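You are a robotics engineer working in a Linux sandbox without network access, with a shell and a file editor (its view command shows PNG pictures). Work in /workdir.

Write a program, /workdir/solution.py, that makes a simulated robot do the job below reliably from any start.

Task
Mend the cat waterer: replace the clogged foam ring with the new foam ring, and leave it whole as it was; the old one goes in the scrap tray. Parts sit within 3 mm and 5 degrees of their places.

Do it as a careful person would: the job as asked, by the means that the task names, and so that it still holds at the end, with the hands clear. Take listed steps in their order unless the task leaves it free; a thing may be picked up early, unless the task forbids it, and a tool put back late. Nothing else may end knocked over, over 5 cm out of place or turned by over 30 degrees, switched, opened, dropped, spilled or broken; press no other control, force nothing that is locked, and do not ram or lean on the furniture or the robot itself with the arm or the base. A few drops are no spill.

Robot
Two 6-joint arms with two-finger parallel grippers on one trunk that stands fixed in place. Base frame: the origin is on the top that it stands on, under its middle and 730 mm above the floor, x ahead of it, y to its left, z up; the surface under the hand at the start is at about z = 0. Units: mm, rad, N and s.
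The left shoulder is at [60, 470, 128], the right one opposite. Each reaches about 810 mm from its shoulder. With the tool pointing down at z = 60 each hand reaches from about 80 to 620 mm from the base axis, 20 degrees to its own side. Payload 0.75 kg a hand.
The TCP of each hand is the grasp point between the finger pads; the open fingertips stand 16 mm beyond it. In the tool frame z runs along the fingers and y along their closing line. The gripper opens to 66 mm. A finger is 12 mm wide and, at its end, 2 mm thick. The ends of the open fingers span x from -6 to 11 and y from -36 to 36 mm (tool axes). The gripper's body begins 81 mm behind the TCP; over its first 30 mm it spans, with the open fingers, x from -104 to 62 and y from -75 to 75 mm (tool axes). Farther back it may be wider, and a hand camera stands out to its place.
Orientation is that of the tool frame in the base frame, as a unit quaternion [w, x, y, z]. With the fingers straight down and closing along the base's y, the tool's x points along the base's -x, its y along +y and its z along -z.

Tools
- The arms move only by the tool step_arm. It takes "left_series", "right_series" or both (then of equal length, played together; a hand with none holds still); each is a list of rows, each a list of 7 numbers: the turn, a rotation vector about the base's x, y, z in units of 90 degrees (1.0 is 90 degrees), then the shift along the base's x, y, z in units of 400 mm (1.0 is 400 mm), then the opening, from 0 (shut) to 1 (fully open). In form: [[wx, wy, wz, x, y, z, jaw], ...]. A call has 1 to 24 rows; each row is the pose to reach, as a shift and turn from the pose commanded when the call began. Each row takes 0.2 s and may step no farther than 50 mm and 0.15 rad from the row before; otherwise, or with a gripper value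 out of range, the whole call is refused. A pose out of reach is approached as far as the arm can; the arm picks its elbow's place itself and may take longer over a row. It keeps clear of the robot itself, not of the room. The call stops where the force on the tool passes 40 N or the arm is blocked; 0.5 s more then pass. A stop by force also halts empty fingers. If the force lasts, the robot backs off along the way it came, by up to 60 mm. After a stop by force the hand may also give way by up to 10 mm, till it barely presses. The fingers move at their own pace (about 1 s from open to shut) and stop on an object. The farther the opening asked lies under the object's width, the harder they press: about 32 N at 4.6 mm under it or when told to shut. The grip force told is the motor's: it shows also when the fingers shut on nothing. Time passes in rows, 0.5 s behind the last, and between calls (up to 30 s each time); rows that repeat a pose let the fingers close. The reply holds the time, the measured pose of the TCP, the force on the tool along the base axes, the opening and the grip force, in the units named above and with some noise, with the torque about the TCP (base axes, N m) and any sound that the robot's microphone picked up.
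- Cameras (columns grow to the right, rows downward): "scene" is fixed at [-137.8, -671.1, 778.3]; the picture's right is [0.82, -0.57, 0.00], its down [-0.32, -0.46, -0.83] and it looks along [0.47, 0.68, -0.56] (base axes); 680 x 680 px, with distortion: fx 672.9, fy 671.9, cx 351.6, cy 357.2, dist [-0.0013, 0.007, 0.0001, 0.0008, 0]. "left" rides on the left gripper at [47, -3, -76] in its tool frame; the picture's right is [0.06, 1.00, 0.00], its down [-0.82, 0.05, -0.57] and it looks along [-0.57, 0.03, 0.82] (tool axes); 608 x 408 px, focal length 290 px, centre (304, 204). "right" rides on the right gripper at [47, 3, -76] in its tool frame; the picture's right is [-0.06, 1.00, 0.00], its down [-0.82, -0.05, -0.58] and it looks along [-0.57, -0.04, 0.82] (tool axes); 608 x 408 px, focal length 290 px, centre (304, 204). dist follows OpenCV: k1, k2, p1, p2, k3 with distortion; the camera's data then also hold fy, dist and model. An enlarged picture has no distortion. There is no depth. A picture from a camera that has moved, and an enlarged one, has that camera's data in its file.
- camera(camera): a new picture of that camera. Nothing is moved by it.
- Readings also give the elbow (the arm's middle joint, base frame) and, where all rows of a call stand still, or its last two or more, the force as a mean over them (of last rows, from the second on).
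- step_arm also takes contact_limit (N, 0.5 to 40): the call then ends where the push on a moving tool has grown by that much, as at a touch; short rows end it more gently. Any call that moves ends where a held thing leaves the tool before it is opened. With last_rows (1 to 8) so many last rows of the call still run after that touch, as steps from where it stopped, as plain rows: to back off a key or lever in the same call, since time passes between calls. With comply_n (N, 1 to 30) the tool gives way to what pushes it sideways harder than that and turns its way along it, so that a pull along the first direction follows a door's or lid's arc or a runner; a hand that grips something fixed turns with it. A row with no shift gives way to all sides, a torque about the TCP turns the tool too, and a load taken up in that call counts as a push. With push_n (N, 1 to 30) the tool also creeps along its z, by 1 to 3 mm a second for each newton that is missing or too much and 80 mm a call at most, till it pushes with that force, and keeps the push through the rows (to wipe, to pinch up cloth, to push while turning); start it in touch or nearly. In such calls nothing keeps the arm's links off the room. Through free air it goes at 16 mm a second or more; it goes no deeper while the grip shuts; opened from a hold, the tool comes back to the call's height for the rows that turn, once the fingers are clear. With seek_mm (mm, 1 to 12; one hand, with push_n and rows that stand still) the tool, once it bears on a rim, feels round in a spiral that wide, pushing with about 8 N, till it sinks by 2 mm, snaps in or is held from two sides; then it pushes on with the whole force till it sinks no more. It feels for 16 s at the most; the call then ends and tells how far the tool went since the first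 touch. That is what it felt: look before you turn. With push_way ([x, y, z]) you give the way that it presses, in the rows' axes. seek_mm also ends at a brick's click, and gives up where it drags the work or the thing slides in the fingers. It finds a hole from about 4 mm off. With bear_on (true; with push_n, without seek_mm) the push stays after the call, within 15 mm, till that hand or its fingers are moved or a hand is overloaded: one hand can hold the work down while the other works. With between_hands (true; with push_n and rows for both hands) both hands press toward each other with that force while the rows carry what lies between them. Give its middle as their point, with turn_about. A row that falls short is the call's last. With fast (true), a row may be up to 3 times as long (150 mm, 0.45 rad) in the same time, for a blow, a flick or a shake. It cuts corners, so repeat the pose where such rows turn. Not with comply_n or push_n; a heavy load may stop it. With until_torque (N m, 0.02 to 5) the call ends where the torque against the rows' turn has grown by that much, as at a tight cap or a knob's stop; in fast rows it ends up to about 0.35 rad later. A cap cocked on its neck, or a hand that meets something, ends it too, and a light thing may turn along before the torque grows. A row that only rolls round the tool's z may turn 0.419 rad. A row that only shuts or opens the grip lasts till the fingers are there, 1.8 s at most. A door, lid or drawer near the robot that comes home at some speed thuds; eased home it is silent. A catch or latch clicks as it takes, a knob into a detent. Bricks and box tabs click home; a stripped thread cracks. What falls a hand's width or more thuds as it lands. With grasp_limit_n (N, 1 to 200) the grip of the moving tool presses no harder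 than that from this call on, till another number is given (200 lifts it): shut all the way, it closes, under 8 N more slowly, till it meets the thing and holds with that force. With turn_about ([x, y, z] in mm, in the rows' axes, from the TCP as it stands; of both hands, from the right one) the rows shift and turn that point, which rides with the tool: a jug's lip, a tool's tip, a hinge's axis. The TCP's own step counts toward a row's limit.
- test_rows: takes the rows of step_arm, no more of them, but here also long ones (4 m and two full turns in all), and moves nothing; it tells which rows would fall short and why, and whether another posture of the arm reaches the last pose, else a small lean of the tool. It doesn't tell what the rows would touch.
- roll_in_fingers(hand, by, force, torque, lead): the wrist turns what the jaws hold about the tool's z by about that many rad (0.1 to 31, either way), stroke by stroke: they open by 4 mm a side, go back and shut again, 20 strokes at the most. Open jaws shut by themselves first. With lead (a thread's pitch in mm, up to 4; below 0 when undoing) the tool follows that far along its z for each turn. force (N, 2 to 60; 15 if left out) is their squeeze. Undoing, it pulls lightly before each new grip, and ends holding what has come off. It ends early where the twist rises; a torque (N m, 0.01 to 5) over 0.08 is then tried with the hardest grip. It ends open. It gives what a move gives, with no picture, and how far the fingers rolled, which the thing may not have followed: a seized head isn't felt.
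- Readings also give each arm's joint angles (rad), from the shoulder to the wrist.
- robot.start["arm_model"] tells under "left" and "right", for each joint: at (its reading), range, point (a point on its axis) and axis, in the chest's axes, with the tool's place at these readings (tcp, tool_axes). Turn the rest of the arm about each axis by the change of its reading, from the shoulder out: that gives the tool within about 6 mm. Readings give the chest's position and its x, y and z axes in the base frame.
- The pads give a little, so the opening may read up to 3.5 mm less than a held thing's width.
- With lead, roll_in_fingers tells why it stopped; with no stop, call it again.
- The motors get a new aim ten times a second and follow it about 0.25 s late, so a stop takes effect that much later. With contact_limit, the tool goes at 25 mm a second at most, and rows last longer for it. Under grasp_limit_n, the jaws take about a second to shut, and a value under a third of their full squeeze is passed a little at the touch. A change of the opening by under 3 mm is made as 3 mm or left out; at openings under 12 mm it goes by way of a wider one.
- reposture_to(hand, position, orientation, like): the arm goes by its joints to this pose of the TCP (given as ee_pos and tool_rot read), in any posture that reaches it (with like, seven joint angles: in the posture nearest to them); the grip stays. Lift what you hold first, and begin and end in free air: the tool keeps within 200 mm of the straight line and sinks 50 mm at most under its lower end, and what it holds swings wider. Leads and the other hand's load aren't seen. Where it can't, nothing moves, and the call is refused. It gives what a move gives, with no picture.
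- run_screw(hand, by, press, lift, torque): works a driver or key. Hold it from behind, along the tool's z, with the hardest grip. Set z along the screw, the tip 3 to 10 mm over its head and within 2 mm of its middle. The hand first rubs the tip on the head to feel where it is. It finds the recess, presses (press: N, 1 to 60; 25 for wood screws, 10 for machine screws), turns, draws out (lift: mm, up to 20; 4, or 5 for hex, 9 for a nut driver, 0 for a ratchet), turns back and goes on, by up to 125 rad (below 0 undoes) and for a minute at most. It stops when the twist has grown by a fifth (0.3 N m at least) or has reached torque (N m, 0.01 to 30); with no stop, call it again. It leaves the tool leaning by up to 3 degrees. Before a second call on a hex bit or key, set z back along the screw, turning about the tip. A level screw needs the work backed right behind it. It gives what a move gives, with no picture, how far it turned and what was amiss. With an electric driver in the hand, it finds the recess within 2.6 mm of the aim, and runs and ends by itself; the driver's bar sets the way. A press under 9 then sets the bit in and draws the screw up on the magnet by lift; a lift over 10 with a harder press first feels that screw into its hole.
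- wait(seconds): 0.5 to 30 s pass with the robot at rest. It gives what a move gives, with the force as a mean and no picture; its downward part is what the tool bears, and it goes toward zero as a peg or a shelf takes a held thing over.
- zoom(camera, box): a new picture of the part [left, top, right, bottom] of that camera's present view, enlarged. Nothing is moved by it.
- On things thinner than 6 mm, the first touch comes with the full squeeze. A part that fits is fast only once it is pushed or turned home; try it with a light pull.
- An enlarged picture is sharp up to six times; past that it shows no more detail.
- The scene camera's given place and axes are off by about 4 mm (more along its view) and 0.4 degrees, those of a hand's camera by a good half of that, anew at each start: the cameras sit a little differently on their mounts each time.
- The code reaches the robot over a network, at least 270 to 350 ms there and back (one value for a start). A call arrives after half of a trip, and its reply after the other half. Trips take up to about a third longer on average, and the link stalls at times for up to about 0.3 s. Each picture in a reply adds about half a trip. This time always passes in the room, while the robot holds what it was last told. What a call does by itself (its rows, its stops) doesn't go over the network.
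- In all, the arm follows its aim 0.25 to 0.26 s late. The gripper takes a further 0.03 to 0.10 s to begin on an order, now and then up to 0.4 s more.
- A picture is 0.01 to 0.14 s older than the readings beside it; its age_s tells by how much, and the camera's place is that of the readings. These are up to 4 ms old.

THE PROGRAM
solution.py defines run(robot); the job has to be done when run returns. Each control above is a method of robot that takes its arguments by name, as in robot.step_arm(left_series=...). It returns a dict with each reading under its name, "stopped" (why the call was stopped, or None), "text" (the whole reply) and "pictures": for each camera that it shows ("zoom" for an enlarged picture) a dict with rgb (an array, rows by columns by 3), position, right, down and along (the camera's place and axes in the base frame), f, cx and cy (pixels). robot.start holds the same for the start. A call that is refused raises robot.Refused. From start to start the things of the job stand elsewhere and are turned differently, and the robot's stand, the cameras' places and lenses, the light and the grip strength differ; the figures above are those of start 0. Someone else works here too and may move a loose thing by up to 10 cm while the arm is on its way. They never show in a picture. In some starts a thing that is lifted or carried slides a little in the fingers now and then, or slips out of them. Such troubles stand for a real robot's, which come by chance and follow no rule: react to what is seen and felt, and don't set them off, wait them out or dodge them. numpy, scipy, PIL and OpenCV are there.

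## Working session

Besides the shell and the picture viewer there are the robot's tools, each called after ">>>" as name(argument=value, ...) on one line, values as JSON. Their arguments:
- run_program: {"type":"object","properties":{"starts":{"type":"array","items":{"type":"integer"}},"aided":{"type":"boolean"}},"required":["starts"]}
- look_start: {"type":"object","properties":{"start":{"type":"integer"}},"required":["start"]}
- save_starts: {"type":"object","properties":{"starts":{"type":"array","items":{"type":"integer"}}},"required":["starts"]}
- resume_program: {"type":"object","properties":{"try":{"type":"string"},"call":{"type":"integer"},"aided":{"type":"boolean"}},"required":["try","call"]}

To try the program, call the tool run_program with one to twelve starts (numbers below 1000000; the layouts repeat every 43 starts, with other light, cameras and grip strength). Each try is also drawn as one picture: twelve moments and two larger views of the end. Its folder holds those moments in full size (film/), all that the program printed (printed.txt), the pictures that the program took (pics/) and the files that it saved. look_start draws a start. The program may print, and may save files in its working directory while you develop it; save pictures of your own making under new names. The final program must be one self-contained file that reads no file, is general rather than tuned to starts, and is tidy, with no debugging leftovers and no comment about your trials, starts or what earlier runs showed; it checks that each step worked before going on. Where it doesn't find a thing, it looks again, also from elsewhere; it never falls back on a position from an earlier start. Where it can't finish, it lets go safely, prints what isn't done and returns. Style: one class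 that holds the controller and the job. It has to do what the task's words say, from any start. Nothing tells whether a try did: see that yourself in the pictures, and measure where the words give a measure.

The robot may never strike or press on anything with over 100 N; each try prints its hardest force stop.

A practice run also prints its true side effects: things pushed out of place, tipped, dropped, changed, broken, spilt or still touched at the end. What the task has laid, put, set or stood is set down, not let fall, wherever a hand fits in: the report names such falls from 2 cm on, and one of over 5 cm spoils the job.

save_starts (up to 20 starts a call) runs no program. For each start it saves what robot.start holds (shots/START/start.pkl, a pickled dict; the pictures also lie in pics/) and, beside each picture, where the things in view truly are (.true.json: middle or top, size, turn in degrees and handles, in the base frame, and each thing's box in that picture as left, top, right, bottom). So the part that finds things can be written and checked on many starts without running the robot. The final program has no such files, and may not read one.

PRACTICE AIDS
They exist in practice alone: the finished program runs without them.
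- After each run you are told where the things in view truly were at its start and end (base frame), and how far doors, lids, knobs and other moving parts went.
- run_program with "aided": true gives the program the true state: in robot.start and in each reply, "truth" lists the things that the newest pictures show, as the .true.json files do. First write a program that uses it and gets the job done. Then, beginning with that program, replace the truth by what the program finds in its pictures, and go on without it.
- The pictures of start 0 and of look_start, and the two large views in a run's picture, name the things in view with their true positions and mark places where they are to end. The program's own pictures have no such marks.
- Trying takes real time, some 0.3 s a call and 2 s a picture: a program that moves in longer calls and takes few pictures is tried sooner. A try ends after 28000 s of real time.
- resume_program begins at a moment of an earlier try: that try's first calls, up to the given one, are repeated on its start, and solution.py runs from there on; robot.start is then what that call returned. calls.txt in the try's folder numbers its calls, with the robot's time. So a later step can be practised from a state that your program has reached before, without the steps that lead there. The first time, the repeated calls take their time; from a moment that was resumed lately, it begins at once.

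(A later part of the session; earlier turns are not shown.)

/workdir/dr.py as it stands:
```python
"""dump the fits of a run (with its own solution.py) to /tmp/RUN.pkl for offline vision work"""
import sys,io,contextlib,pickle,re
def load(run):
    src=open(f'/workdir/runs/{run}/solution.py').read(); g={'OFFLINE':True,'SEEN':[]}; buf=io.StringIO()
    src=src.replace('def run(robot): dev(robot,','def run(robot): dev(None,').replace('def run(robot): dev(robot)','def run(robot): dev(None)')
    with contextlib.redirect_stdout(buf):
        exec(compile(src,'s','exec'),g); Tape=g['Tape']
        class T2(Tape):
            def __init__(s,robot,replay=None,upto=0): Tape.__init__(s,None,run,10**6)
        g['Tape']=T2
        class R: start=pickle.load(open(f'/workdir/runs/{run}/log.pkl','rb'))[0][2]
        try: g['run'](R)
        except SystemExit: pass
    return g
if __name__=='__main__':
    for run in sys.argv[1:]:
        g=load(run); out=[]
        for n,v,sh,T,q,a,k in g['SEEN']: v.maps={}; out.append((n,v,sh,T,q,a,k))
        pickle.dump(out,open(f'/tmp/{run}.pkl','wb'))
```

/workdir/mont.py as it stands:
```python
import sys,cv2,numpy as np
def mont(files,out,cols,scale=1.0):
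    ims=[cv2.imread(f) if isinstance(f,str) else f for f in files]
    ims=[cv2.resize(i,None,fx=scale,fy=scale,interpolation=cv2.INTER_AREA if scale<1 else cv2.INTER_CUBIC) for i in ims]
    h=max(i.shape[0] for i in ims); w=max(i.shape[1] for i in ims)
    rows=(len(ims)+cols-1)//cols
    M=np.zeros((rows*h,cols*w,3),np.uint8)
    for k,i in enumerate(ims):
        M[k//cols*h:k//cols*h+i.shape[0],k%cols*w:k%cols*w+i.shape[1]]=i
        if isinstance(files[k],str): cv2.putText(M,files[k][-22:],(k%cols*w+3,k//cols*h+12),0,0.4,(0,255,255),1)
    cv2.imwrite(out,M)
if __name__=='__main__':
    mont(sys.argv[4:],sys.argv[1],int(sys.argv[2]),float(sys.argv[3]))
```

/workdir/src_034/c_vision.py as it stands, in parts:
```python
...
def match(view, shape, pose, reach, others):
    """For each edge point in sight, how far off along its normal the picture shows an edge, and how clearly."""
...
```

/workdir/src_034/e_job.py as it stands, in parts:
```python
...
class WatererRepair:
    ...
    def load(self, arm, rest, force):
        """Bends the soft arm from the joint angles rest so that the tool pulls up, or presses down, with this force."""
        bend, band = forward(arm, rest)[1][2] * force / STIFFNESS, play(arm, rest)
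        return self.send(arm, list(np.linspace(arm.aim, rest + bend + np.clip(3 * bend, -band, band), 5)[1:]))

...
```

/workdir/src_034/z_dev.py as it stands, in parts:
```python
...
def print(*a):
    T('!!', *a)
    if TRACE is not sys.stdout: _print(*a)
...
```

```bash
cd /workdir && sed -n 420,730p src/e_job.py
```

```text
    def note_pump(self):
        """From now on, takes the riser tube and the pump on it as one part."""
        both = joined([self.pump, self.riser])
        vars(self.riser).update(edges=both.edges, solids=both.solids, walls=both.walls, foot=self.pump.foot)
        self.stack.remove(self.pump)
        self.parts.remove(self.pump)

    def clear_level(self, arm):
        """The height of the tool at which what it holds passes over everything."""
        hangs = arm.pose[2, 3] - lowest(arm.holds, arm.pose @ arm.held) + self.unseen(arm) / 2
        return BOARD + (136 if self.riser in self.stack else 100) + hangs

    def grasp(self, arm, part):
        """Grips a part that has just been found, and lifts it clear."""
        fast = part in self.stack and part in self.push_fits
        if fast:
            self.hold_down()
        for _ in range(3):
            before, grip = part.pose, self.grip_on(arm, part)
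            hover = at_height(grip, self.above(part, 45)[2, 3])
            self.travel(arm, hover, max(arm.pose[2, 3], hover[2, 3]))
            if not self.sight(self.look(arm), part, 15):
                raise InterruptedError(f"The {part.name} is no longer where it was")
            if norm(between(before, part.pose)[:3]) < 5:
                break
        goal, arm.jaw = self.grip_on(arm, part), part.opening / 66
        self.settle(arm, at_height(goal, hover[2, 3] - 16), 1.5)
        if self.lower(arm, goal, 0, limit=8) > 3:
            raise InterruptedError(f"The fingers met something on their way round the {part.name}")
        self.settle(arm, goal, 1.3)
        self.set_jaw(arm, part.pinch)
        for tighter in 0.8, 1.6:
            if arm.squeeze < 0.4:
                self.set_jaw(arm, part.opening)
                self.set_jaw(arm, max(0, part.pinch - tighter))
        if not -6 < part.width - arm.gap < (6 if tilt(part.pose) < UPRIGHT else 0.6 * part.width):
            raise InterruptedError(f"The grip on the {part.name} failed")
        arm.jaw = min(arm.jaw, arm.gap / 66)    # fingers that went past the opening asked must not go back to it
        arm.holds, arm.held, arm.gripped = part, inv(arm.pose) @ part.pose, arm.gap
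        if fast:
            self.pull_loose(part)
        if part in self.stack:
            self.stack.remove(part)
            part.heading = heading(part.pose)
            if self.riser in self.stack and tilt(part.pose) > 4 * DEG:      # a cocked disc would drag the tube along
                goal = frame(self.basin.pose[:3, 3], (0, 0, part.heading)) @ inv(arm.held)
                goal = at_height(goal, arm.pose[2, 3] + 5)
                self.move(arm, goal, step=2, contact_limit=10)
        self.rise(arm, self.clear_level(arm), moved(goal, (0, 0, 25)))
        if arm.squeeze < 0.4:
            self.check_hold(arm)
        self.let_up()

    def stand_up(self, arm, part):
        """Takes a part that has fallen over and sets it down as nearly upright as the wrist can turn it."""
        self.grasp(arm, part)
        lean = np.arctan2(-arm.pose[2, 0], -arm.pose[2, 2])
        lean = min(MOST_LEAN, lean + tilt(part.pose))
        place = np.r_[self.free_spot(part, [self.left, arm])[:2, 3], BOARD]
        yaws = outward(arm, place) + np.radians([30, -30, 60, -60, 90, -90])
        hands = [resting(part, hand_pose(place, yaw, lean) @ arm.held, place) @ inv(arm.held) for yaw in yaws]
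        self.set_down(arm, self.roomiest(hands, part) @ arm.held)

    def nearest(self, part):
        """The left arm if it reaches a part with the fingers down, else the nearer one."""
        return min(self.arms, key=lambda arm: max(distance(arm, part.pose), REACH + 15))

    def take(self, part):
        """Finds a part, stands it up or brings it nearer if need be, and lifts it with the left hand."""
        for _ in range(6):
            arm = self.nearest(part)
            arm.jaw = 1.0
            self.make_way_for(arm)
            self.find(arm, part)
            if arm is not self.nearest(part):
                continue
            if tilt(part.pose) > UPRIGHT:
                print(f"The {part.name} has fallen over.")
                self.stand_up(arm, part)
                continue
            near = distance(self.left, part.pose) < REACH + 15
            self.grasp(arm, part)
            if near:
                return
            self.put_aside(arm)
        raise InterruptedError(f"The {part.name} does not stand within reach")

    def gauge(self, arm):
        """Measures how the part sits between the fingers."""
        shape = squashed(arm.holds, arm.gap, arm.held[1, :3]) if arm.holds.pinch else arm.holds
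        pose, quality = locate_loose(self.look(arm), shape, arm.pose @ arm.held, 8, IN_HAND)
        if quality > GOOD:
            arm.held = inv(arm.pose) @ pose
        return quality > GOOD

    def check_hold(self, arm):
        """Gauges the part in the hand. Fingers that hardly close on a ring don't feel its loss, so that is seen."""
        if not self.gauge(arm) and arm.squeeze < 0.4:
            self.note_slip(arm)

    def release(self, arm):
        """Opens the fingers and draws them straight up, clear of the part."""
        part, arm.holds = arm.holds, None
        part.pose = arm.pose @ arm.held
        self.set_jaw(arm, part.opening)
        self.rise(arm, self.above(part, 55)[2, 3])
        arm.jaw = 1.0

    def set_down(self, arm, spot):
        """Lowers the part in the hand to this pose till it touches, lets go, and looks where it has come to rest."""
        part, unseen = arm.holds, self.unseen(arm)
        self.travel(arm, moved(spot @ inv(arm.held), (0, 0, 30 + unseen)), self.clear_level(arm), step=25)
        self.check_hold(arm)
        goal = spot @ inv(arm.held)
        self.move(arm, moved(goal, (0, 0, 9 + unseen)), step=5)
        left = self.lower(arm, goal, 18, slack=4)
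        if unseen and left > unseen - 16:
            self.note_pump()
        elif left > 12:
            self.clutter[np.abs(FLOOR_X - goal[0, 3]).argmin(), np.abs(FLOOR_Y - goal[1, 3]).argmin()] += 500
            raise InterruptedError(f"Something lies under the {part.name}")
        self.release(arm)
        if tilt(part.pose) > UPRIGHT:
            part.pose = stood(part, part.pose, lowest(part, part.pose))
        if tilt(spot) > DEG or not self.sight(self.look(arm), part, 15):
            self.find(arm, part)

    def stand_at(self, arm, spot):
        """Stands the part in the hand on a spot, turned as it is or as leaves the hand room."""
        turns = heading(arm.pose @ arm.held) + np.radians([0, 30, -30, 60, -60])
        hands = [spot @ frame(turn=(0, 0, turn)) @ inv(arm.held) for turn in turns]
        self.set_down(arm, self.roomiest(hands, arm.holds) @ arm.held)

    def put_aside(self, arm):
        spot = self.free_spot(arm.holds, [self.left, arm])
        if tilt(arm.pose @ arm.held) < 2 * UPRIGHT:
            return self.stand_at(arm, spot)
        self.set_down(arm, resting(arm.holds, arm.pose @ arm.held, np.r_[spot[:2, 3], BOARD]))

    def push_home(self, most):
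        """Presses down harder and harder, till a snap is heard, the fingers slide or the push reaches most."""
        arm, rest, start = self.left, self.left.q, self.left.pose[2, 3]
        for force in range(5, 51, 5):
            if "snap" in self.sounds or arm.pose[2, 3] < start - 8 or arm.force[2] > most:
                break
            if self.load(arm, rest, -force):
                break
        self.bear(arm, 0)

    def press(self, part):
        """Presses a part onto its seat with the fingertips on its top."""
        arm = self.left
        top = frame((0, 0, part.top))
        off = between(self.basin.pose @ top, part.pose @ top)[:3] * [1, 1, 0]
        goal = moved(self.basin.pose @ top @ hand_pose((PAD, 0, 16)), off)
        arm.jaw = 0.0 if part in self.push_fits else (part.width - 10) / 66
        self.travel(arm, moved(goal, (0, 0, 35)))
        self.settle(arm, moved(goal, (0, 0, 25)), 1.5)
        self.lower(arm, goal, 4)
        if part in self.push_fits:
            self.push_home(31)
        self.move(arm, moved(goal, (0, 0, 40)), step=10)
        arm.jaw = 1.0

    def sits(self, part):
        """Looks whether a part of the waterer is in its place."""
        self.find(self.left, part)
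        middle = frame((0, 0, (part.foot + part.top) / 2))
        off = inv(self.basin.pose @ middle) @ part.pose @ middle
        return norm(off[:2, 3]) < 2.6 and off[2, 3] < 2.6 and tilt(off) < 3 * DEG

    def insert(self, seat):
        """Lowers the part in the hand onto its seat. Tells whether it got there without catching."""
        arm, part = self.left, self.left.holds
        entry = (122 if self.riser in self.stack else 51) + 7 - part.foot
        self.travel(arm, moved(seat @ inv(arm.held), (0, 0, entry + 8)), self.clear_level(arm), step=25)
        self.check_hold(arm)
        goal = seat @ inv(arm.held)
        self.settle(arm, moved(goal, (0, 0, entry)), 0.7)
        self.sounds = ""
        if part in self.push_fits or part.pinch:
            return self.lower(arm, goal, 6, slack=4) < 8
        if self.lower(arm, moved(goal, (0, 0, 2)), 0) > 3:
            return False
        self.settle(arm, moved(goal, (0, 0, 0.5)), 0.6, contact_limit=10)      # pressed down, a loose disc would shift
        return True

    def put_in(self, part):
        """Puts the part in the hand in its place in the waterer, and checks that it sits there."""
        seat = self.basin.pose @ frame(turn=(0, 0, part.heading - heading(self.basin.pose)))
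        if part in (self.carbon, self.lid):
            seat = moved(seat, between(seat, self.stack[-1].pose)[:3] * [0.3, 0.3, 0])
        if part is self.riser and self.pump not in self.stack:      # the pump has to pass through the ring
            seat = moved(seat, between(seat, self.new_ring.pose)[:3] * [1, 1, 0])
        if not any(self.insert(moved(seat, (x, y, 0))) for x, y in ((0, 0), (0, 0), (-1, 0.7), (0, -1.2), (1, 0.7))):
            raise InterruptedError(f"The {part.name} catches above its place")
        if part in self.push_fits:
            self.push_home(25)
        self.stack.append(part)
        self.release(self.left)
        for pressed in False, True:
            if self.sits(part) and (part not in self.push_fits or "snap" in self.sounds):
                return
            if not pressed:
                self.press(part)
        raise InterruptedError(f"The {part.name} is not in its place")

    # ------------------------------------------------------------ the job

    def take_off(self, part):
        if self.left.holds is None:
            self.take(part)
        self.put_aside(self.left)

    def is_scrapped(self):
        return self.old_ring not in self.stack and norm(between(self.old_ring.pose, self.scrap)[:2]) < 30

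    def scrap_old_ring(self):
        if self.left.holds:
            self.put_aside(self.left)
        self.find_scrap_tray()
        self.take(self.old_ring)
        self.stand_at(self.left, at_height(self.scrap, BOARD + 4 - self.old_ring.foot))
        self.find_scrap_tray()
        if not self.is_scrapped():
            raise InterruptedError("The clogged foam ring is not in the scrap tray")

    def put_on(self, part):
        if part in self.stack:
            self.take(part)
        for arm in self.arms:
            if arm.holds:
                self.put_aside(arm)
        if part in (self.pump, self.new_ring) or self.retrying:
            self.make_way_for(self.left)
            self.find(self.left, self.stack[-1])
        self.take(part)
        self.put_in(part)

    def seat_pump(self):
        """The pull on the riser tube can tear the pump loose too, with a third pop. It is then fitted anew."""
        if self.pump in self.parts:
            if self.pump not in self.stack or self.sounds.count("pop") > 2 or not self.sits(self.pump):
                self.put_on(self.pump)

    def withdraw(self):
        """Opens the empty hands and raises both, so that a step can begin anew."""
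        for arm in self.arms:
            if arm is self.right and self.bearing is not None:
                self.let_up()
            elif arm.holds:
                self.rise(arm, self.clear_level(arm))
            else:
                self.set_jaw(arm, arm.gap + 20)
                self.rise(arm, BOARD + 180)
                arm.jaw = 1.0

    def attempt(self, step, *parts):
        for count in range(6):
            self.retrying = count > 0
            try:
                if self.retrying:
                    self.withdraw()
                return step(*parts)
            except (InterruptedError, self.robot.Refused) as trouble:
                print(f"{trouble}.")
        raise RuntimeError("a step failed again and again")

    def go_to_rest(self):
        for arm in self.arms:
            if arm.holds:
                self.put_aside(arm)
            self.travel(arm, arm.rest)

    def give_up(self):
        """Lets go of what the hands hold, on a free spot or else right below them, and raises them."""
        for arm in self.arms:
            with contextlib.suppress(RuntimeError, InterruptedError, self.robot.Refused):
                self.withdraw()
                if arm.holds:
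                    self.put_aside(arm)
            with contextlib.suppress(InterruptedError, self.robot.Refused):
                if arm.holds:
                    self.lower(arm, at_height(arm.pose, BOARD), 0)
                    self.release(arm)
        with contextlib.suppress(RuntimeError):
            self.attempt(self.go_to_rest)

    def mend(self):
        above_ring = self.parts[4:]
        steps = [("find the things", self.survey)]
        steps += [(f"take off the {part.name}", self.take_off, part) for part in reversed(above_ring)]
        steps += [("put the clogged foam ring in the scrap tray", self.scrap_old_ring)]
        steps += [("see that the pump sits", self.seat_pump)]
        steps += [(f"put on the {part.name}", self.put_on, part) for part in [self.new_ring] + above_ring]
        steps += [("take the hands clear", self.go_to_rest)]
        try:
            while steps:
                self.attempt(*steps[0][1:])
                steps.pop(0)
            print("The waterer is mended.")
        except RuntimeError as reason:
            print(f"Stopped, since {reason}. Not done:", "; ".join(step[0] for step in steps) + ".")
            self.give_up()


def run(robot):
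    WatererRepair(robot).mend()
```

```bash
cd /workdir && cat src/a_base.py src/b_parts.py src/z_dev.py build.sh tr.sh; ls runs | tail -20
```

```text
import contextlib
import itertools
from types import SimpleNamespace

import cv2
import numpy as np
from numpy.linalg import inv, norm
from scipy.optimize import least_squares
from scipy.spatial.transform import Rotation

DEG = np.pi / 180
PAD = 3.0   # the middle of the finger pads lies this far along the tool's x from the TCP


# ---------------------------------------------------------------- poses (4 x 4 matrices)

def frame(pos=(0, 0, 0), turn=(0, 0, 0)):
    """The pose with this position and this rotation vector."""
    pose = np.eye(4)
    pose[:3, :3], pose[:3, 3] = cv2.Rodrigues(np.array(turn, float))[0], pos
    return pose


def frame_of_axes(pos, axes):
    """The pose with this position and these x, y and z axes."""
    return frame(pos, Rotation.from_matrix(np.transpose(axes)).as_rotvec())


def between(a, b):
    """The shift and turn, in base axes, that lead from pose a to pose b."""
    return np.r_[b[:3, 3] - a[:3, 3], Rotation.from_matrix(b[:3, :3] @ a[:3, :3].T).as_rotvec()]


def moved(pose, shift, turn=(0, 0, 0)):
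    """A pose after a shift and a turn about its own origin, both in base axes."""
    out = frame(turn=turn) @ pose
    out[:3, 3] = pose[:3, 3] + shift
    return out


def at_height(pose, z):
    return moved(pose, (0, 0, z - pose[2, 3]))


def placed(pose, points):
    return points @ pose[:3, :3].T + pose[:3, 3]


def tilt(pose):
    return np.arccos(np.clip(pose[2, 2], -1, 1))


def heading(pose):
    return np.arctan2(pose[1, 0] - pose[0, 1], pose[0, 0] + pose[1, 1])


def hand_pose(pos, yaw=0.0, lean=0.0):
    """A tool pose with the fingers down, or leaning toward the direction yaw."""
    return frame(pos, (0, 0, yaw)) @ frame(turn=(0, np.pi - lean, 0))


def grid(*axes):
    return np.stack(np.meshgrid(*axes, indexing="ij"), -1).reshape(-1, len(axes))


def span(reach, step):
    count = int(np.ceil(reach / step))
    return np.linspace(-reach, reach, 2 * count + 1)


# ---------------------------------------------------------------- the parts
# Heights count from the basin's foot with the waterer whole, so a part in its place has the basin's pose.
# Edges are rows of a point and a direction; solids are rings (r0, r1, z0, z1); walls are (r, z0, z1).

COLOURS = {"pink": (335, 28, 0.10), "green": (145, 35, 0.16),       # hue, width, least saturation
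           "blue": (212, 22, 0.40), "red": (357, 16, 0.45)}


def line(a, b, count):
    way = np.subtract(b, a)
    return np.c_[a + np.outer((np.arange(count) + 0.5) / count, way), np.tile(way / norm(way), (count, 1))]


def repeated(count, edges):
    turns = [frame(turn=(0, 0, 2 * np.pi * i / count)) for i in range(count)]
    return np.vstack([np.c_[placed(t, edges[:, :3]), placed(t, edges[:, 3:])] for t in turns])


def circles(*rings):
    return np.vstack([repeated(int(np.clip(2 * r, 30, 110)), np.array([[r, 0, z, 0, 1, 0.0]])) for r, z in rings])


def bars(count, r0, r1, z, inner, outer):
    return repeated(count, np.vstack([line((r0, s * inner, z), (r1, s * outer, z), 3) for s in (-0.5, 0.5)]))


def petals():
    a = np.linspace(-1.7, 1.7, 11)
    return repeated(8, np.c_[18 + 8.6 * np.cos(a), 7.1 * np.sin(a), 0 * a + 129.3, -1.2 * np.sin(a), np.cos(a), 0 * a])


def tint(name, r, z):
    return name, circles((r, z))[::3, :3]


def make_part(name, edges, solids, **more):
    """Besides its shape, a part has the height of its foot and top and the room that it takes with the hand round
    it. The grip on it has a height, a turn, a width, and the openings asked before and in it.
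    Slants are the angles, in degrees, at which it may lie after a fall."""
    plain = dict(pattern=np.zeros((0, 6)), fold=0, walls=[], tints=[], room=50, twist=0, opening=66, pinch=0,
                 slants=(15, 30), pose=None, heading=0.0)
    return SimpleNamespace(name=name, edges=edges, solids=solids, **{**plain, **more})


def make_ring(name, tints):
    """A foam ring stays round only while the fingers barely close on it."""
    return make_part(name, circles((27.9, 36), (19.6, 36.6), (27.9, 6.2), (19.7, 6.5)), [(19.7, 28, 6, 36.5)],
                     walls=[(28, 6, 36)], tints=tints, foot=6, top=38, grip=34, width=54, pinch=54,
                     slants=(25, 55, 90))


def make_parts():
    basin = make_part(
        "basin", circles((84.7, 67.7), (79.3, 68.3), (77.9, 48.6), (70, 48.6), (70, 11), (64, 5), (79, 3)),
        [(79.5, 84, 49, 68), (70, 79, 0, 49), (0, 70, 0, 5)], foot=0, top=70, room=88, grip=0)
    pump = make_part(
        "pump", circles((16.9, 37.5), (18.6, 6.3)), [(0, 18.6, 6, 35.5), (0, 16.9, 35, 37.5)], walls=[(18.7, 8, 35)],
        foot=6, top=49, grip=34, width=37.4, opening=58, slants=(25, 55, 90))
    riser = make_part(
        "riser tube", circles((26, 40.5), (6.8, 120.8), (4.8, 121)), [(0, 26, 39, 41), (0, 7.5, 41, 121)],
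        walls=[(7.9, 48, 118)], foot=39, top=122, grip=108, width=14.5, opening=36, slants=(20, 40, 60, 80, 102))
    tray = make_part(
        "filter tray", circles((75.3, 62.3), (70.8, 62.1), (70.8, 54.5), (14.3, 86), (8.7, 86)),
        [(9, 14.3, 54, 86), (71, 75.3, 50, 62), (9, 75, 50, 54.5)], pattern=bars(18, 30, 63, 54.5, 2.3, 2.3),
        fold=18, tints=[tint("green", 73, 62)], foot=50, top=86, room=77, grip=82, width=30, opening=52)
    carbon = make_part(
        "carbon filter", circles((67.8, 61), (60.7, 61), (29.5, 61), (20.4, 81.1), (16.5, 82)),
        [(16.5, 20.4, 61, 82), (16.5, 67.8, 54, 61)], pattern=bars(6, 33, 59, 61, 8, 14),
        fold=6, foot=54, top=82, room=68, grip=83, width=40.7, opening=62)
    lid = make_part(
        "steel top", circles((86, 77.4), (85.6, 71), (81.7, 77.7), (78.1, 72.9), (28.5, 73.5), (25.2, 99.2),
                             (21.5, 99.5)),
        [(21.5, 26, 74, 99.5), (81.7, 86, 70, 77.4), (21.5, 86, 70, 73)], pattern=bars(24, 62, 74, 73.3, 2.3, 2.3),
        walls=[(26.6, 78, 97)], fold=24, foot=64, top=100, room=87, grip=96, width=53.5)
    flower = make_part(
        "flower spout", circles((9.8, 132.3), (12, 108)), [(0, 21, 126, 129), (0, 12, 108, 126)], pattern=petals(),
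        walls=[(12, 108, 124)], tints=[tint("pink", 18, 130)], fold=8, foot=108, top=136, grip=132, width=50,
        twist=67.5 * DEG, slants=(30, 57, 90, 125, 165))
    old, new = make_ring("clogged foam ring", []), make_ring("new foam ring", [tint("blue", 24, 37)])
    return basin, pump, old, new, riser, tray, carbon, lid, flower


def joined(parts):
    """These parts in their places as one shape, with the colours of the top one and the pattern of the top disc."""
    disc = max(reversed(parts), key=lambda part: part.fold > 0 and part.room > 60)
    return make_part("waterer", np.vstack([part.edges for part in parts]), sum((part.solids for part in parts), []),
                     walls=sum((part.walls for part in parts), []), tints=parts[-1].tints,
                     pattern=disc.pattern, fold=disc.fold)


def squashed(ring, gap, across):
    """A foam ring between fingers that close along the direction across."""
    scale = np.eye(3) - max(0, 1 - gap / 55.6) * np.outer(across, across)
    return make_part(ring.name, ring.edges @ np.kron(np.eye(2), scale), ring.solids, tints=ring.tints)


def lowest(part, pose):
    """The height of a part's lowest point at this pose."""
    return min(z * pose[2, 2] - r * np.sin(tilt(pose)) for _, r, *ends in part.solids for z in ends) + pose[2, 3]


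def resting(part, pose, place):
    """This pose shifted till the part's middle is over a place and its lowest point at the height of that."""
    middle = placed(pose, np.array([0, 0, (part.foot + part.top) / 2]))
    return moved(pose, place - np.r_[middle[:2], lowest(part, pose)])


def stood(part, pose, floor):
    """The pose of a part that stands upright on a floor, below its middle at this pose."""
    middle = placed(pose, np.array([0, 0, (part.foot + part.top) / 2]))
    return frame((*middle[:2], floor - part.foot), (0, 0, heading(pose)))


def finger(side, gap, length):
    """Corners of a finger's end and of its cross-section some way back, in the tool frame."""
    return np.array([[PAD + x * (4.6 + 0.19 * back), side * (gap / 2 + out * (4.2 + 0.44 * back)), 16 - back]
                     for back in (0, length) for x, out in ((-1, 0), (1, 0), (1, 1), (-1, 1))])


def hand_points(gap):
    """Points on the fingers and on the near end of the gripper's body, in the tool frame."""
    body = grid(np.linspace(-104, 62, 12), np.linspace(-75, 75, 11), [-81])
    return np.vstack([body] + [finger(side, gap, back) for side in (-1, 1) for back in range(12, 97, 12)])


def fingertips(gap):
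    ends = [finger(side, gap, 20) for side in (-1, 1)]
    return make_part("fingertips", np.vstack([line(c[a], c[b], 8) for c in ends
                                              for a, b in ((0, 1), (0, 4), (2, 6))]), [])




# ================================================================ development harness (not part of the final file)
import pickle, sys, traceback, json, time
np.set_printoptions(precision=1, suppress=True, linewidth=220)
TRACE = open('trace.txt', 'w') if not globals().get('OFFLINE') else sys.stdout
_print = print
def T(*a): _print(*a, file=TRACE, flush=True)
def print(*a):
    T('!!', *a)
    if TRACE is not sys.stdout: _print(*a)
class Break(BaseException): pass
class Tape:
    brk = False
    """Logs every call; first replays the calls of an earlier run from its log."""
    def __init__(s, robot, replay=None, upto=0):
        s.r, s.log, s.n, s.upto, s.truth, s.last = robot, [], 0, upto, {}, None
        s.Refused = getattr(robot, 'Refused', KeyError)
        s.old = pickle.load(open(f'/workdir/runs/{replay}/log.pkl', 'rb')) if replay else None
        s.start = s.keep('start', {}, s.thaw(s.old[0][2]) if replay else dict(robot.start))
    def thaw(s, r):
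        r = dict(r); r['pictures'] = {k: {**p, 'rgb': cv2.imdecode(p['png'], 1)} for k, p in r.get('pictures', {}).items()}; return r
    def keep(s, name, kw, r):
        o = dict(r); o['pictures'] = {k: {**{a: b for a, b in p.items() if a != 'rgb'}, 'png': p['png'] if 'png' in p else cv2.imencode('.png', np.asarray(p['rgb'], np.uint8))[1]} for k, p in (r.get('pictures') or {}).items()}
        s.log.append((name, kw, o))
        if 'left_ee_pos' in r: s.last = r
        if o['pictures']: s.truth = {t['name']: t for t in r.get('truth') or []}
        return r
    def __getattr__(s, name):
        def call(**kw):
            if s.brk and s.n == s.upto: s.brk = False; raise Break()
            s.n += 1
            if s.old and s.n <= s.upto:
                if s.n >= len(s.old): raise SystemExit('end of log')
                assert s.old[s.n][0] == name, (s.n, s.old[s.n][0], name)
                return s.keep(name, s.old[s.n][1], s.thaw(s.old[s.n][2]))
            if s.r is None: raise SystemExit('end of replay')
            return s.keep(name, kw, getattr(s.r, name)(**kw))
        return call
    def save(s): pickle.dump(s.log, open('log.pkl', 'wb'))
def instrument(job, tape):
    g = globals(); depth = [0]
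    def where(): return '/'.join(f.name for f in traceback.extract_stack() if f.name in vars(WatererRepair) and f.name not in ('mend', 'send', 'attempt'))
    send = job.send
    def traced(arm, aims, **kw):
        try: return send(arm, aims, **kw)
        finally:
            r = tape.last; extra = [l for l in r['text'].split('\n') if not l.startswith(('left_', 'right_', 'time', 'chest', 'stopped')) and 'joints allow' not in l]
            T(tape.n, arm.name[0].upper(), where(), arm.pose[:3, 3], 'F', r.get(arm.name + '_mean force') or r[arm.name + '_force'], 'gap', arm.gap, r[arm.name + '_grip_force'], (r['stopped'] or '').replace('stopped in ', '').replace('the force on the tool changed by as much as was asked', 'touch')[:60], *extra)
    job.send = traced
    def wrap(name):
        f = g[name]
        def w(view, shape, *a, **k):
            depth[0] += 1
            try: pose, q = f(view, shape, *a, **k)
            finally: depth[0] -= 1
            if not depth[0]:
                t = next((t for n, t in tape.truth.items() if shape.name in n and 'leaflet' not in n), None); e = ''
                if t and 'centre' in t:
                    ref = next((p for p in job.parts if p.name == shape.name), job.basin)
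                    e = 'err %s true yaw %s tilt %s' % (placed(pose, np.array([0, 0, (ref.foot + ref.top) / 2])) - t['centre'], t.get('yaw'), t.get('tilt'))
                T(tape.n, '  see', name, shape.name, pose[:3, 3], np.degrees([-pose[1, 2], pose[0, 2], heading(pose)]), 'q %.2f' % q, e)
                if g.get('SEEN') is not None: SEEN.append((tape.n, SimpleNamespace(**vars(view)), shape, pose, q, a, k))
            return pose, q
        g[name] = w
    wrap('locate'); wrap('refine'); wrap('locate_fallen')
def dev(robot, replay=None, upto=0, body=None, after=None):
    tape = Tape(robot, replay, upto); job = WatererRepair(tape); instrument(job, tape); globals()['JOB'] = job
    tape.brk = bool(after)
    try:
        try: (body or WatererRepair.mend)(job)
        except Break: after(job, tape)
    except Exception: T(traceback.format_exc()[-1500:]); print(traceback.format_exc()[-120:])
    finally:
        if robot is not None: tape.save()
    for a in job.arms: T(a.name, 'skew', a.skew * 1e3, 'mount', a.mount)
    print('calls', tape.n, 'time', tape.last['time'])
    return job

def mishaps(plan):
    """plan: {(part name, nth lift): (dx, dy, height of lowest point or None, lean deg, yaw deg)}: the hand drops the part there"""
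    def body(job):
        let_up, count = job.let_up, {}
        def hook():
            let_up()
            for arm in job.arms:
                part = arm.holds
                if part is None or not any(f.name == 'grasp' for f in traceback.extract_stack()): continue
                count[part.name] = count.get(part.name, 0) + 1
                what = plan.get((part.name, count[part.name]))
                if not what: continue
                dx, dy, z, lean, yaw = what
                goal = moved(arm.pose, (dx, dy, 0))
                if lean: goal = hand_pose(goal[:3, 3], outward(arm, goal[:3, 3]) + yaw * DEG, lean * DEG)
                job.move(arm, goal)
                if z: job.move(arm, moved(goal, (0, 0, z - lowest(part, goal @ arm.held))), step=10)
                print('DROP', part.name, what)
                arm.holds = None; job.set_jaw(arm, 66); job.move(arm, moved(arm.pose, (0, 0, 60))); arm.holds = part; job.note_slip(arm)
        job.let_up = hook; job.mend()
    return body
#!/bin/bash
# usage: build.sh [final | 'python tail']
cd /workdir
cat src/a_base.py src/b_parts.py src/c_vision.py src/d_arm.py src/e_job.py > final.py
if [ "$1" = final ]; then cp final.py solution.py; else cat final.py src/z_dev.py > solution.py; echo "${1:-def run(robot): dev(robot)}" >> solution.py; fi
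python3 -m py_compile solution.py
python3 chk.py
#!/bin/bash
# tr.sh run from to : compact trace
awk -v a=${2:-0} -v b=${3:-99999} '{n=($1+0>0)?$1+0:n} n>=a && n<=b' /workdir/runs/$1*/trace.txt | grep -v '^  File\|^    [a-z~^]' | sed 's/take_off\///; s/true yaw/ty/; s/scrap_old_ring\///; s/put_on\///; s/  see locate/ see/; s/  see refine/ ref/; s/\/move / /; s/; the commanded.*//; s/ (\(left\|right\) hand)//; s/  */ /g; s/\[ /[/g' | cut -c1-170
030_start26
030_start27
031_start28
031_start29
031_start30
031_start31
031_start32
031_start33
031_start34
031_start35
031_start36
031_start37
031_start38
031_start40
032_start35
033_start35
034_start28
034_start31
034_start35
034_start38
```

```bash
cd /workdir && grep -n '!!' runs/034_start31/trace.txt runs/034_start38/trace.txt; grep -n 'did not come' -B22 -A3 runs/034_start31/trace.txt | sed 's/take_off\///; s/  */ /g' | cut -c1-230
```

```text
runs/034_start31/trace.txt:130:!! The riser tube did not come loose.
runs/034_start31/trace.txt:184:!! The clogged foam ring slipped from the fingers.
runs/034_start31/trace.txt:298:!! The filter tray slipped from the fingers.
runs/034_start31/trace.txt:414:!! The waterer is mended.
runs/034_start31/trace.txt:417:!! calls 356 time 777.8
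runs/034_start38/trace.txt:308:!! The filter tray slipped from the fingers.
runs/034_start38/trace.txt:412:!! The waterer is mended.
runs/034_start38/trace.txt:415:!! calls 359 time 785.6
108-91 see locate filter tray [225.1 274. -41.6] [ 0. -0.1 -10. ] q 0.79 err [ 0.1 0.9 -0.6] true yaw -90.0 tilt 0
109-92 L take/find/travel/move [322.1 145.1 200.8] F [-1.99, 2.77, -1.4] gap 65.9 0.0 
110-93 see locate waterer [361.2 148.6 8.1] [-0. 0.1 0. ] q 0.59 err [ 1.2 -1.3 -0.9] true yaw -90.0 tilt 0
111-93 see refine waterer [361.1 148.6 8.1] [-0. 0.2 0. ] q 0.61 err [ 1.2 -1.3 -0.9] true yaw -90.0 tilt 0
112-93 see locate riser tube [360.5 148.6 9.1] [-0.1 0.2 -0. ] q 0.59 err [ 0.8 -1.3 -0.5] true yaw -90.0 tilt 0
113-93 see locate riser tube [360.4 148.6 9.2] [-0.1 0.2 0. ] q 0.59 err [ 0.7 -1.3 -0.3] true yaw -90.0 tilt 0
114-94 R take/grasp/hold_down/move [358.5 72.4 96.1] F [-2.29, -2.91, 0.94] gap 0.0 24.8 
115-95 R take/grasp/hold_down/lower/move [360.8 73.3 89.7] F [0.56, 1.57, 4.81] gap 0.0 24.3 
116-96 R take/grasp/hold_down/load [360.6 73.6 89.3] F [-1.28, -0.38, 30.54] gap 0.0 24.1 
117-97 L take/grasp/travel/move [364. 150.6 163. ] F [0.31, -0.55, 1.42] gap 65.9 0.0 
118-98 see locate waterer [361.2 148.9 8.2] [0. 0.1 0. ] q 0.65 err [ 1.3 -1.1 -0.8] true yaw -90.0 tilt 0
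119-98 see refine waterer [361.2 148.9 8.2] [0. 0.2 0. ] q 0.68 err [ 1.3 -1.1 -0.8] true yaw -90.0 tilt 0
120-98 see locate riser tube [361. 148.7 7.6] [-0.1 0.3 -0. ] q 0.73 err [ 1.5 -1.2 -1.9] true yaw -90.0 tilt 0
121-99 L take/grasp/settle/move [363.9 148.3 144.5] F [0.5, -0.24, 1.21] gap 35.9 0.1 
122-100 L take/grasp/lower/move [364.6 149.5 116. ] F [0.33, 0.02, 1.05] gap 35.9 0.1 
123-101 L take/grasp/set_jaw [364.4 149.4 115.6] F [-0.32, 0.47, 6.6] gap 14.6 33.5 
124-102 L take/grasp/pull_loose/load [364.2 149.2 115.6] F [1.46, -0.78, -6.17] gap 14.6 32.8 
125-103 L take/grasp/pull_loose/load [364.3 149.1 115.7] F [2.36, -1.83, -12.29] gap 14.6 33.3 
126-104 L take/grasp/pull_loose/load [364.4 149.1 115.9] F [1.33, -0.46, -15.22] gap 14.6 33.1 
127-105 L take/grasp/pull_loose/load [366.5 148.1 125.2] F [-0.03, -0.84, -20.07] gap 14.6 33.3 row 6 (right hand): the force on the tool passed its limit a heard: pop stops so far: 1, the hardest at 44 N
128-106 L take/grasp/pull_loose/release/set_jaw [365.9 147.9 122.8] F [-0.12, 0.13, 0.95] gap 35.4 0.1 stops so far: 1, the hardest at 44 N
129-107 L take/grasp/pull_loose/release/rise/move [364.9 147.9 168.2] F [0.44, -0.02, -1.86] gap 35.4 0.1 stops so far: 1, the hardest at 44 N
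130:!! The riser tube did not come loose.
131-108 L withdraw/set_jaw [364.9 147.9 168.4] F [0.07, -0.26, -1.95] gap 55.6 0.0 stops so far: 1, the hardest at 44 N
132-109 L withdraw/rise/move [364.6 147.4 188.3] F [0.71, -0.36, -1.6] gap 55.6 0.0 stops so far: 1, the hardest at 44 N
133-110 R withdraw/let_up/load [369.4 89.1 139.4] F [-0.54, -0.23, -1.42] gap 0.0 0.0 stops so far: 1, the hardest at 44 N
```

```bash
cd /workdir && cat dr2.py lib.py | head -80; cat > rf.py <<'E'
import sys,pickle,re,numpy as np
np.set_printoptions(precision=1,suppress=True,linewidth=200)
for run in sys.argv[1:]:
    log=pickle.load(open(f'runs/{run}/log.pkl','rb'))
    print('==',run)
    for l in open(f'runs/{run}/trace.txt'):
        m=re.match(r'(\d+) ([LR]) (\S+)',l)
        if m and ('pull_loose' in m[3] or 'hold_down/l' in m[3] or 'hold_down/b' in m[3]):
            r=log[int(m[1])][2]
            print(m[1],m[2],m[3].split('grasp/')[-1],'L',np.array(r['left_ee_pos'])[2],np.array(r['left_force']),'R',np.array(r['right_ee_pos']),np.array(r['right_force']),(r['stopped'] or '')[:40],[t for t in r['text'].split('\n') if t.startswith('heard')])
E
python3 rf.py 034_start31 034_start35 034_start38 034_start28
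```

```text
"""dump only the waterer-related fits of a run, pictures as PNG, to cache/RUN.pkl"""
import sys,pickle,cv2,numpy as np
from dr import load
for run in sys.argv[1:]:
    g=load(run); out=[]; pics={}
    for n,v,sh,T,q,a,k in g['SEEN']:
        if n not in pics: pics[n]=(cv2.imencode('.png',v.rgb)[1],cv2.imencode('.png',(v.free*255).astype(np.uint8))[1],v.pose,v.f,v.centre)
        out.append((n,sh,T,q,a,k))
    pickle.dump((pics,out),open(f'cache/{run}.pkl','wb'))
for _f in ('a_base','b_parts','c_vision','d_arm','e_job'): exec(open(f'/workdir/src/{_f}.py').read())
import json,pickle,glob,time
from mont import mont
np.set_printoptions(precision=2,suppress=True,linewidth=200)
def draw(v,sh,T,k=2,others=(),im=None,col=(0,0,255)):
    if im is None: im=cv2.resize(v.rgb[...,::-1],None,fx=k,fy=k,interpolation=cv2.INTER_CUBIC)
    for p in project(v,placed(T,outline(v,sh,T,np.vstack([sh.edges,sh.pattern]),others)[0])):
        if abs(p).max()<3000: cv2.circle(im,tuple(int(x) for x in ((p+.5)*k-.5)*16),14,col,-1,cv2.LINE_AA,4)
    return im
def truth_of(s):
    t=json.load(open(f'/workdir/shots/{s}/pics/000_scene.true.json')); t=t if isinstance(t,list) else t['things']; return {x['name']:x for x in t}
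def cached(run):
    pics,out=pickle.load(open(f'/workdir/cache/{run}.pkl','rb'))
    def view(n):
        a,b,pose,f,c=pics[n]
        return SimpleNamespace(rgb=cv2.imdecode(a,1),free=cv2.imdecode(b,0).astype(np.float32)/255,pose=pose,f=f,centre=c,maps={})
    return view,out
== 034_start31
23 R hold_down/lower/move L 225.8 [-2.2  2.  -0.5] R [360.8  99.2  97.8] [0.5 1.1 5. ]  []
24 R hold_down/load L 225.8 [-2.4  2.5 -1. ] R [360.8  99.   97.4] [ 1.2  0.7 29.9]  []
30 L pull_loose/load L 138.2 [-0.3  0.8 -8.9] R [360.8  99.   97.4] [ 1.1  1.2 35. ]  []
31 L pull_loose/load L 153.6 [ 0.9 -0.3 -1.6] R [360.8  99.   97.4] [ 1.   2.1 29.7]  ['heard: pop']
95 R hold_down/lower/move L 201.0 [-2.7  3.1 -0.8] R [361.6  70.7  90.2] [1.2 2.4 4.5]  []
96 R hold_down/load L 201.0 [-2.6  2.9 -2.2] R [361.4  71.   89.8] [-1.  -1.5 31.8]  []
102 L pull_loose/load L 115.5 [ 1.9 -1.  -5.5] R [361.7  71.1  89.8] [ 0.2  0.4 33.1]  []
103 L pull_loose/load L 115.6 [  2.7  -1.9 -11.8] R [361.8  71.   89.8] [-2.4 -3.7 37.1]  []
104 L pull_loose/load L 115.8 [  1.9  -1.1 -14. ] R [361.9  71.   89.8] [-2.5 -2.5 34.3]  []
105 L pull_loose/load L 125.0 [-0.1 -0.2 -1.1] R [359.8  72.2  89.8] [-2.6  0.7  2.1] stopped in row 6 (right hand): the force ['heard: pop']
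106 L pull_loose/release/set_jaw L 122.6 [-0.5 -0.1  1. ] R [359.8  72.2  89.8] [-2.   0.2  1.4]  []
107 L pull_loose/release/rise/move L 168.2 [ 0.2 -0.2 -2.4] R [359.8  72.2  89.8] [0.1 0.4 1.3]  []
117 R hold_down/lower/move L 216.6 [ 2.3 -3.   0.4] R [360.5  71.3  90.1] [1.3 1.5 5.1]  []
118 R hold_down/load L 216.6 [ 1.  -2.7  1.3] R [360.2  71.5  89.8] [-2.1 -2.8 32.8]  []
119 R hold_down/bear L 216.6 [ 3.  -3.   0.7] R [360.2  71.5  89.8] [ 1.2  0.2 30.7]  []
126 L pull_loose/load L 122.0 [-0.3  0.  -2.6] R [360.4  71.7  89.8] [ 4.   4.  32.8]  []
127 L pull_loose/load L 130.5 [-0.6  0.3 -2.8] R [360.4  71.7  89.8] [-0.5  0.1 30.8]  []
128 L pull_loose/load L 139.0 [ 0.3 -0.9 -3.2] R [360.4  71.7  89.8] [ 3.7  3.6 32.7]  []
== 034_start35
23 R hold_down/lower/move L 231.6 [-3.1  2.9 -0.6] R [358.9 102.7 101.3] [0.2 0.6 3.8]  []
24 R hold_down/load L 231.6 [-2.2  2.5 -2.2] R [357.4 103.  101.1] [ 0.9  1.6 32.6]  []
31 L pull_loose/load L 144.1 [ 0.6 -0.4 -4.4] R [357.4 103.1 101.1] [ 1.1  1.  35. ]  []
32 L pull_loose/load L 150.6 [-3.   2.2 -5.1] R [357.4 103.1 101.1] [ 1.1  1.8 32.2]  ['heard: pop']
33 L pull_loose/load L 152.8 [ -2.4   2.2 -12.7] R [357.4 103.2 101.1] [ 2.1  1.6 35.9]  []
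34 L pull_loose/load L 161.3 [ 1.  -1.4 -1.9] R [357.5 103.3 101.1] [ 1.1  2.1 29.8]  ['heard: pop']
98 R hold_down/lower/move L 203.7 [-1.   0.9 -0.4] R [359.   74.2  94.1] [0.  1.5 4.6] stopped in row 7 (right hand): the force []
99 R hold_down/load L 203.7 [-0.8  0.8 -0.6] R [358.9  74.2  94.1] [ 0.2  2.5 32.8]  []
106 L pull_loose/load L 122.8 [ 1.  -0.2 -1.7] R [359.   74.2  94.1] [ 4.   4.  34.5]  []
107 L pull_loose/load L 132.5 [ 2.3 -0.2 -2.5] R [359.   74.1  94.1] [ 3.1  4.2 32.4]  []
== 034_start38
25 R hold_down/lower/move L 232.1 [-2.3  3.1 -2.4] R [357.1 102.   93.2] [0.7 1.8 5.9]  []
26 R hold_down/load L 232.1 [-2.8  3.4 -1.9] R [358.4 101.6  92.9] [ 1.2  1.7 31.1]  []
34 L pull_loose/load L 151.3 [-2.4  2.6 -3.6] R [358.4 101.6  92.9] [ 1.4  1.4 32.2]  ['heard: pop']
35 L pull_loose/load L 154.7 [-3.3  4.  -5. ] R [358.4 101.6  92.8] [ 1.9  1.3 33. ]  []
36 L pull_loose/load L 170.3 [ 2.4 -0.9 -1.4] R [358.4 101.6  92.8] [ 1.2  2.  32.2]  []
100 R hold_down/lower/move L 204.7 [-0.5  0.   0.8] R [356.6  73.2  85.7] [1.2 0.8 3.5] stopped in row 7 (right hand): the force []
101 R hold_down/load L 204.7 [0.5 0.1 0.1] R [357.   72.7  85.7] [-2.8 -6.9 32.9]  []
102 R hold_down/bear L 204.7 [-0.6  0.   0.3] R [357.   72.8  85.7] [ 2.5  3.  33.8]  []
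103 R hold_down/bear L 204.7 [-1.1 -0.1 -0.1] R [357.   72.9  85.8] [-3.   1.1 25.1]  []
104 R hold_down/bear L 204.7 [-0.2 -1.3  0.2] R [357.   72.8  85.7] [ 0.7 -2.6 30.7]  []
111 L pull_loose/load L 120.2 [-1.2  1.7 -8.3] R [357.1  73.1  85.7] [ 2.  -1.2 33.3]  []
112 L pull_loose/load L 120.3 [-0.2  0.8 -9.3] R [357.1  73.1  85.7] [ 2.1 -1.3 31.3]  []
113 L pull_loose/load L 120.7 [ -0.8   1.1 -16.1] R [357.2  73.   85.6] [-0.1 -4.  33.8]  []
114 L pull_loose/load L 121.4 [ -0.3   1.4 -19.2] R [357.4  72.6  85.6] [-1.7 -6.5 34.1]  []
115 L pull_loose/load L 159.4 [ 0.5 -0.6 -1.3] R [357.1  72.7  85.5] [ 4.7  7.5 30.8]  ['heard: pop, pop']
152 R hold_down/lower/move L 133.3 [-0.5  0.9  0.4] R [357.2  73.   85.6] [0.9 0.8 4. ] stopped in row 7 (right hand): the force []
153 R hold_down/load L 133.3 [-0.6  0.7 -0.5] R [357.5  72.5  85.6] [-3.4 -5.9 34. ]  []
154 R hold_down/bear L 133.3 [-1.5  0.2  0. ] R [357.6  72.6  85.6] [ 2.   3.7 31.8]  []
155 R hold_down/bear L 133.3 [-0.6  1.1 -0.9] R [357.5  72.6  85.7] [-1.8 -2.1 26.6]  []
156 R hold_down/bear L 133.3 [-0.6  2.  -0.5] R [357.6  72.6  85.6] [ 0.  -2.  30.6]  []
162 L pull_loose/load L 49.2 [ 0.6  0.6 -2.6] R [357.5  72.7  85.6] [ 0.6  0.1 31.5]  []
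163 L pull_loose/load L 58.1 [ 0.4 -1.  -2.1] R [357.5  72.7  85.6] [ 5.6  4.5 32.6]  []
164 L pull_loose/load L 66.1 [-0.4 -0.7 -2.6] R [357.5  72.7  85.6] [ 0.5 -1.6 30.1]  []
== 034_start28
23 R hold_down/lower/move L 228.1 [-0.2 -0.6  0. ] R [353.1 103.3  94.5] [-0.3  0.6  3. ] stopped in row 8 (right hand): the force []
24 R hold_down/load L 228.1 [-0.5 -0.2  0. ] R [353.  102.6  94.1] [ 0.1  1.1 27.8]  []
31 L pull_loose/load L 144.2 [-2.   2.6 -3.5] R [353.1 102.7  94.1] [ 1.   0.4 29.7]  ['heard: pop']
32 L pull_loose/load L 147.1 [-5.5  2.6 -6.2] R [353.1 102.7  94.1] [ 0.9  1.4 29.1]  []
33 L pull_loose/load L 149.5 [ -3.9   2.8 -14.2] R [353.2 102.8  94.2] [-0.3  0.6 33. ]  []
34 L pull_loose/load L 149.7 [ -4.4   4.2 -15.9] R [353.2 102.8  94.2] [ 0.6  0.5 29.6]  []
35 L pull_loose/load L 183.1 [ 0.7 -0.6 -1. ] R [353.2 102.8  94.1] [-0.3 -0.2 28.3]  ['heard: pop']
108 R hold_down/lower/move L 203.8 [ 1.3 -1.4  2.1] R [355.6  74.6  87.2] [0.7 1.4 3.6] stopped in row 8 (right hand): the force []
109 R hold_down/load L 203.8 [ 0.8 -1.3  1.3] R [355.7  74.4  87.2] [-0.9 -1.8 32.5]  []
115 L pull_loose/load L 124.5 [ 1.  -0.6 -2.3] R [355.7  74.4  87.2] [ 2.7  2.8 33.5]  []
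116 L pull_loose/load L 133.4 [ 0.4 -0.7 -2. ] R [355.7  74.4  87.2] [ 2.2  3.4 32.8]  []
117 L pull_loose/load L 141.7 [ 0.2  0.2 -2.5] R [355.8  74.4  87.2] [ 3.7  4.5 34.3]  []
```

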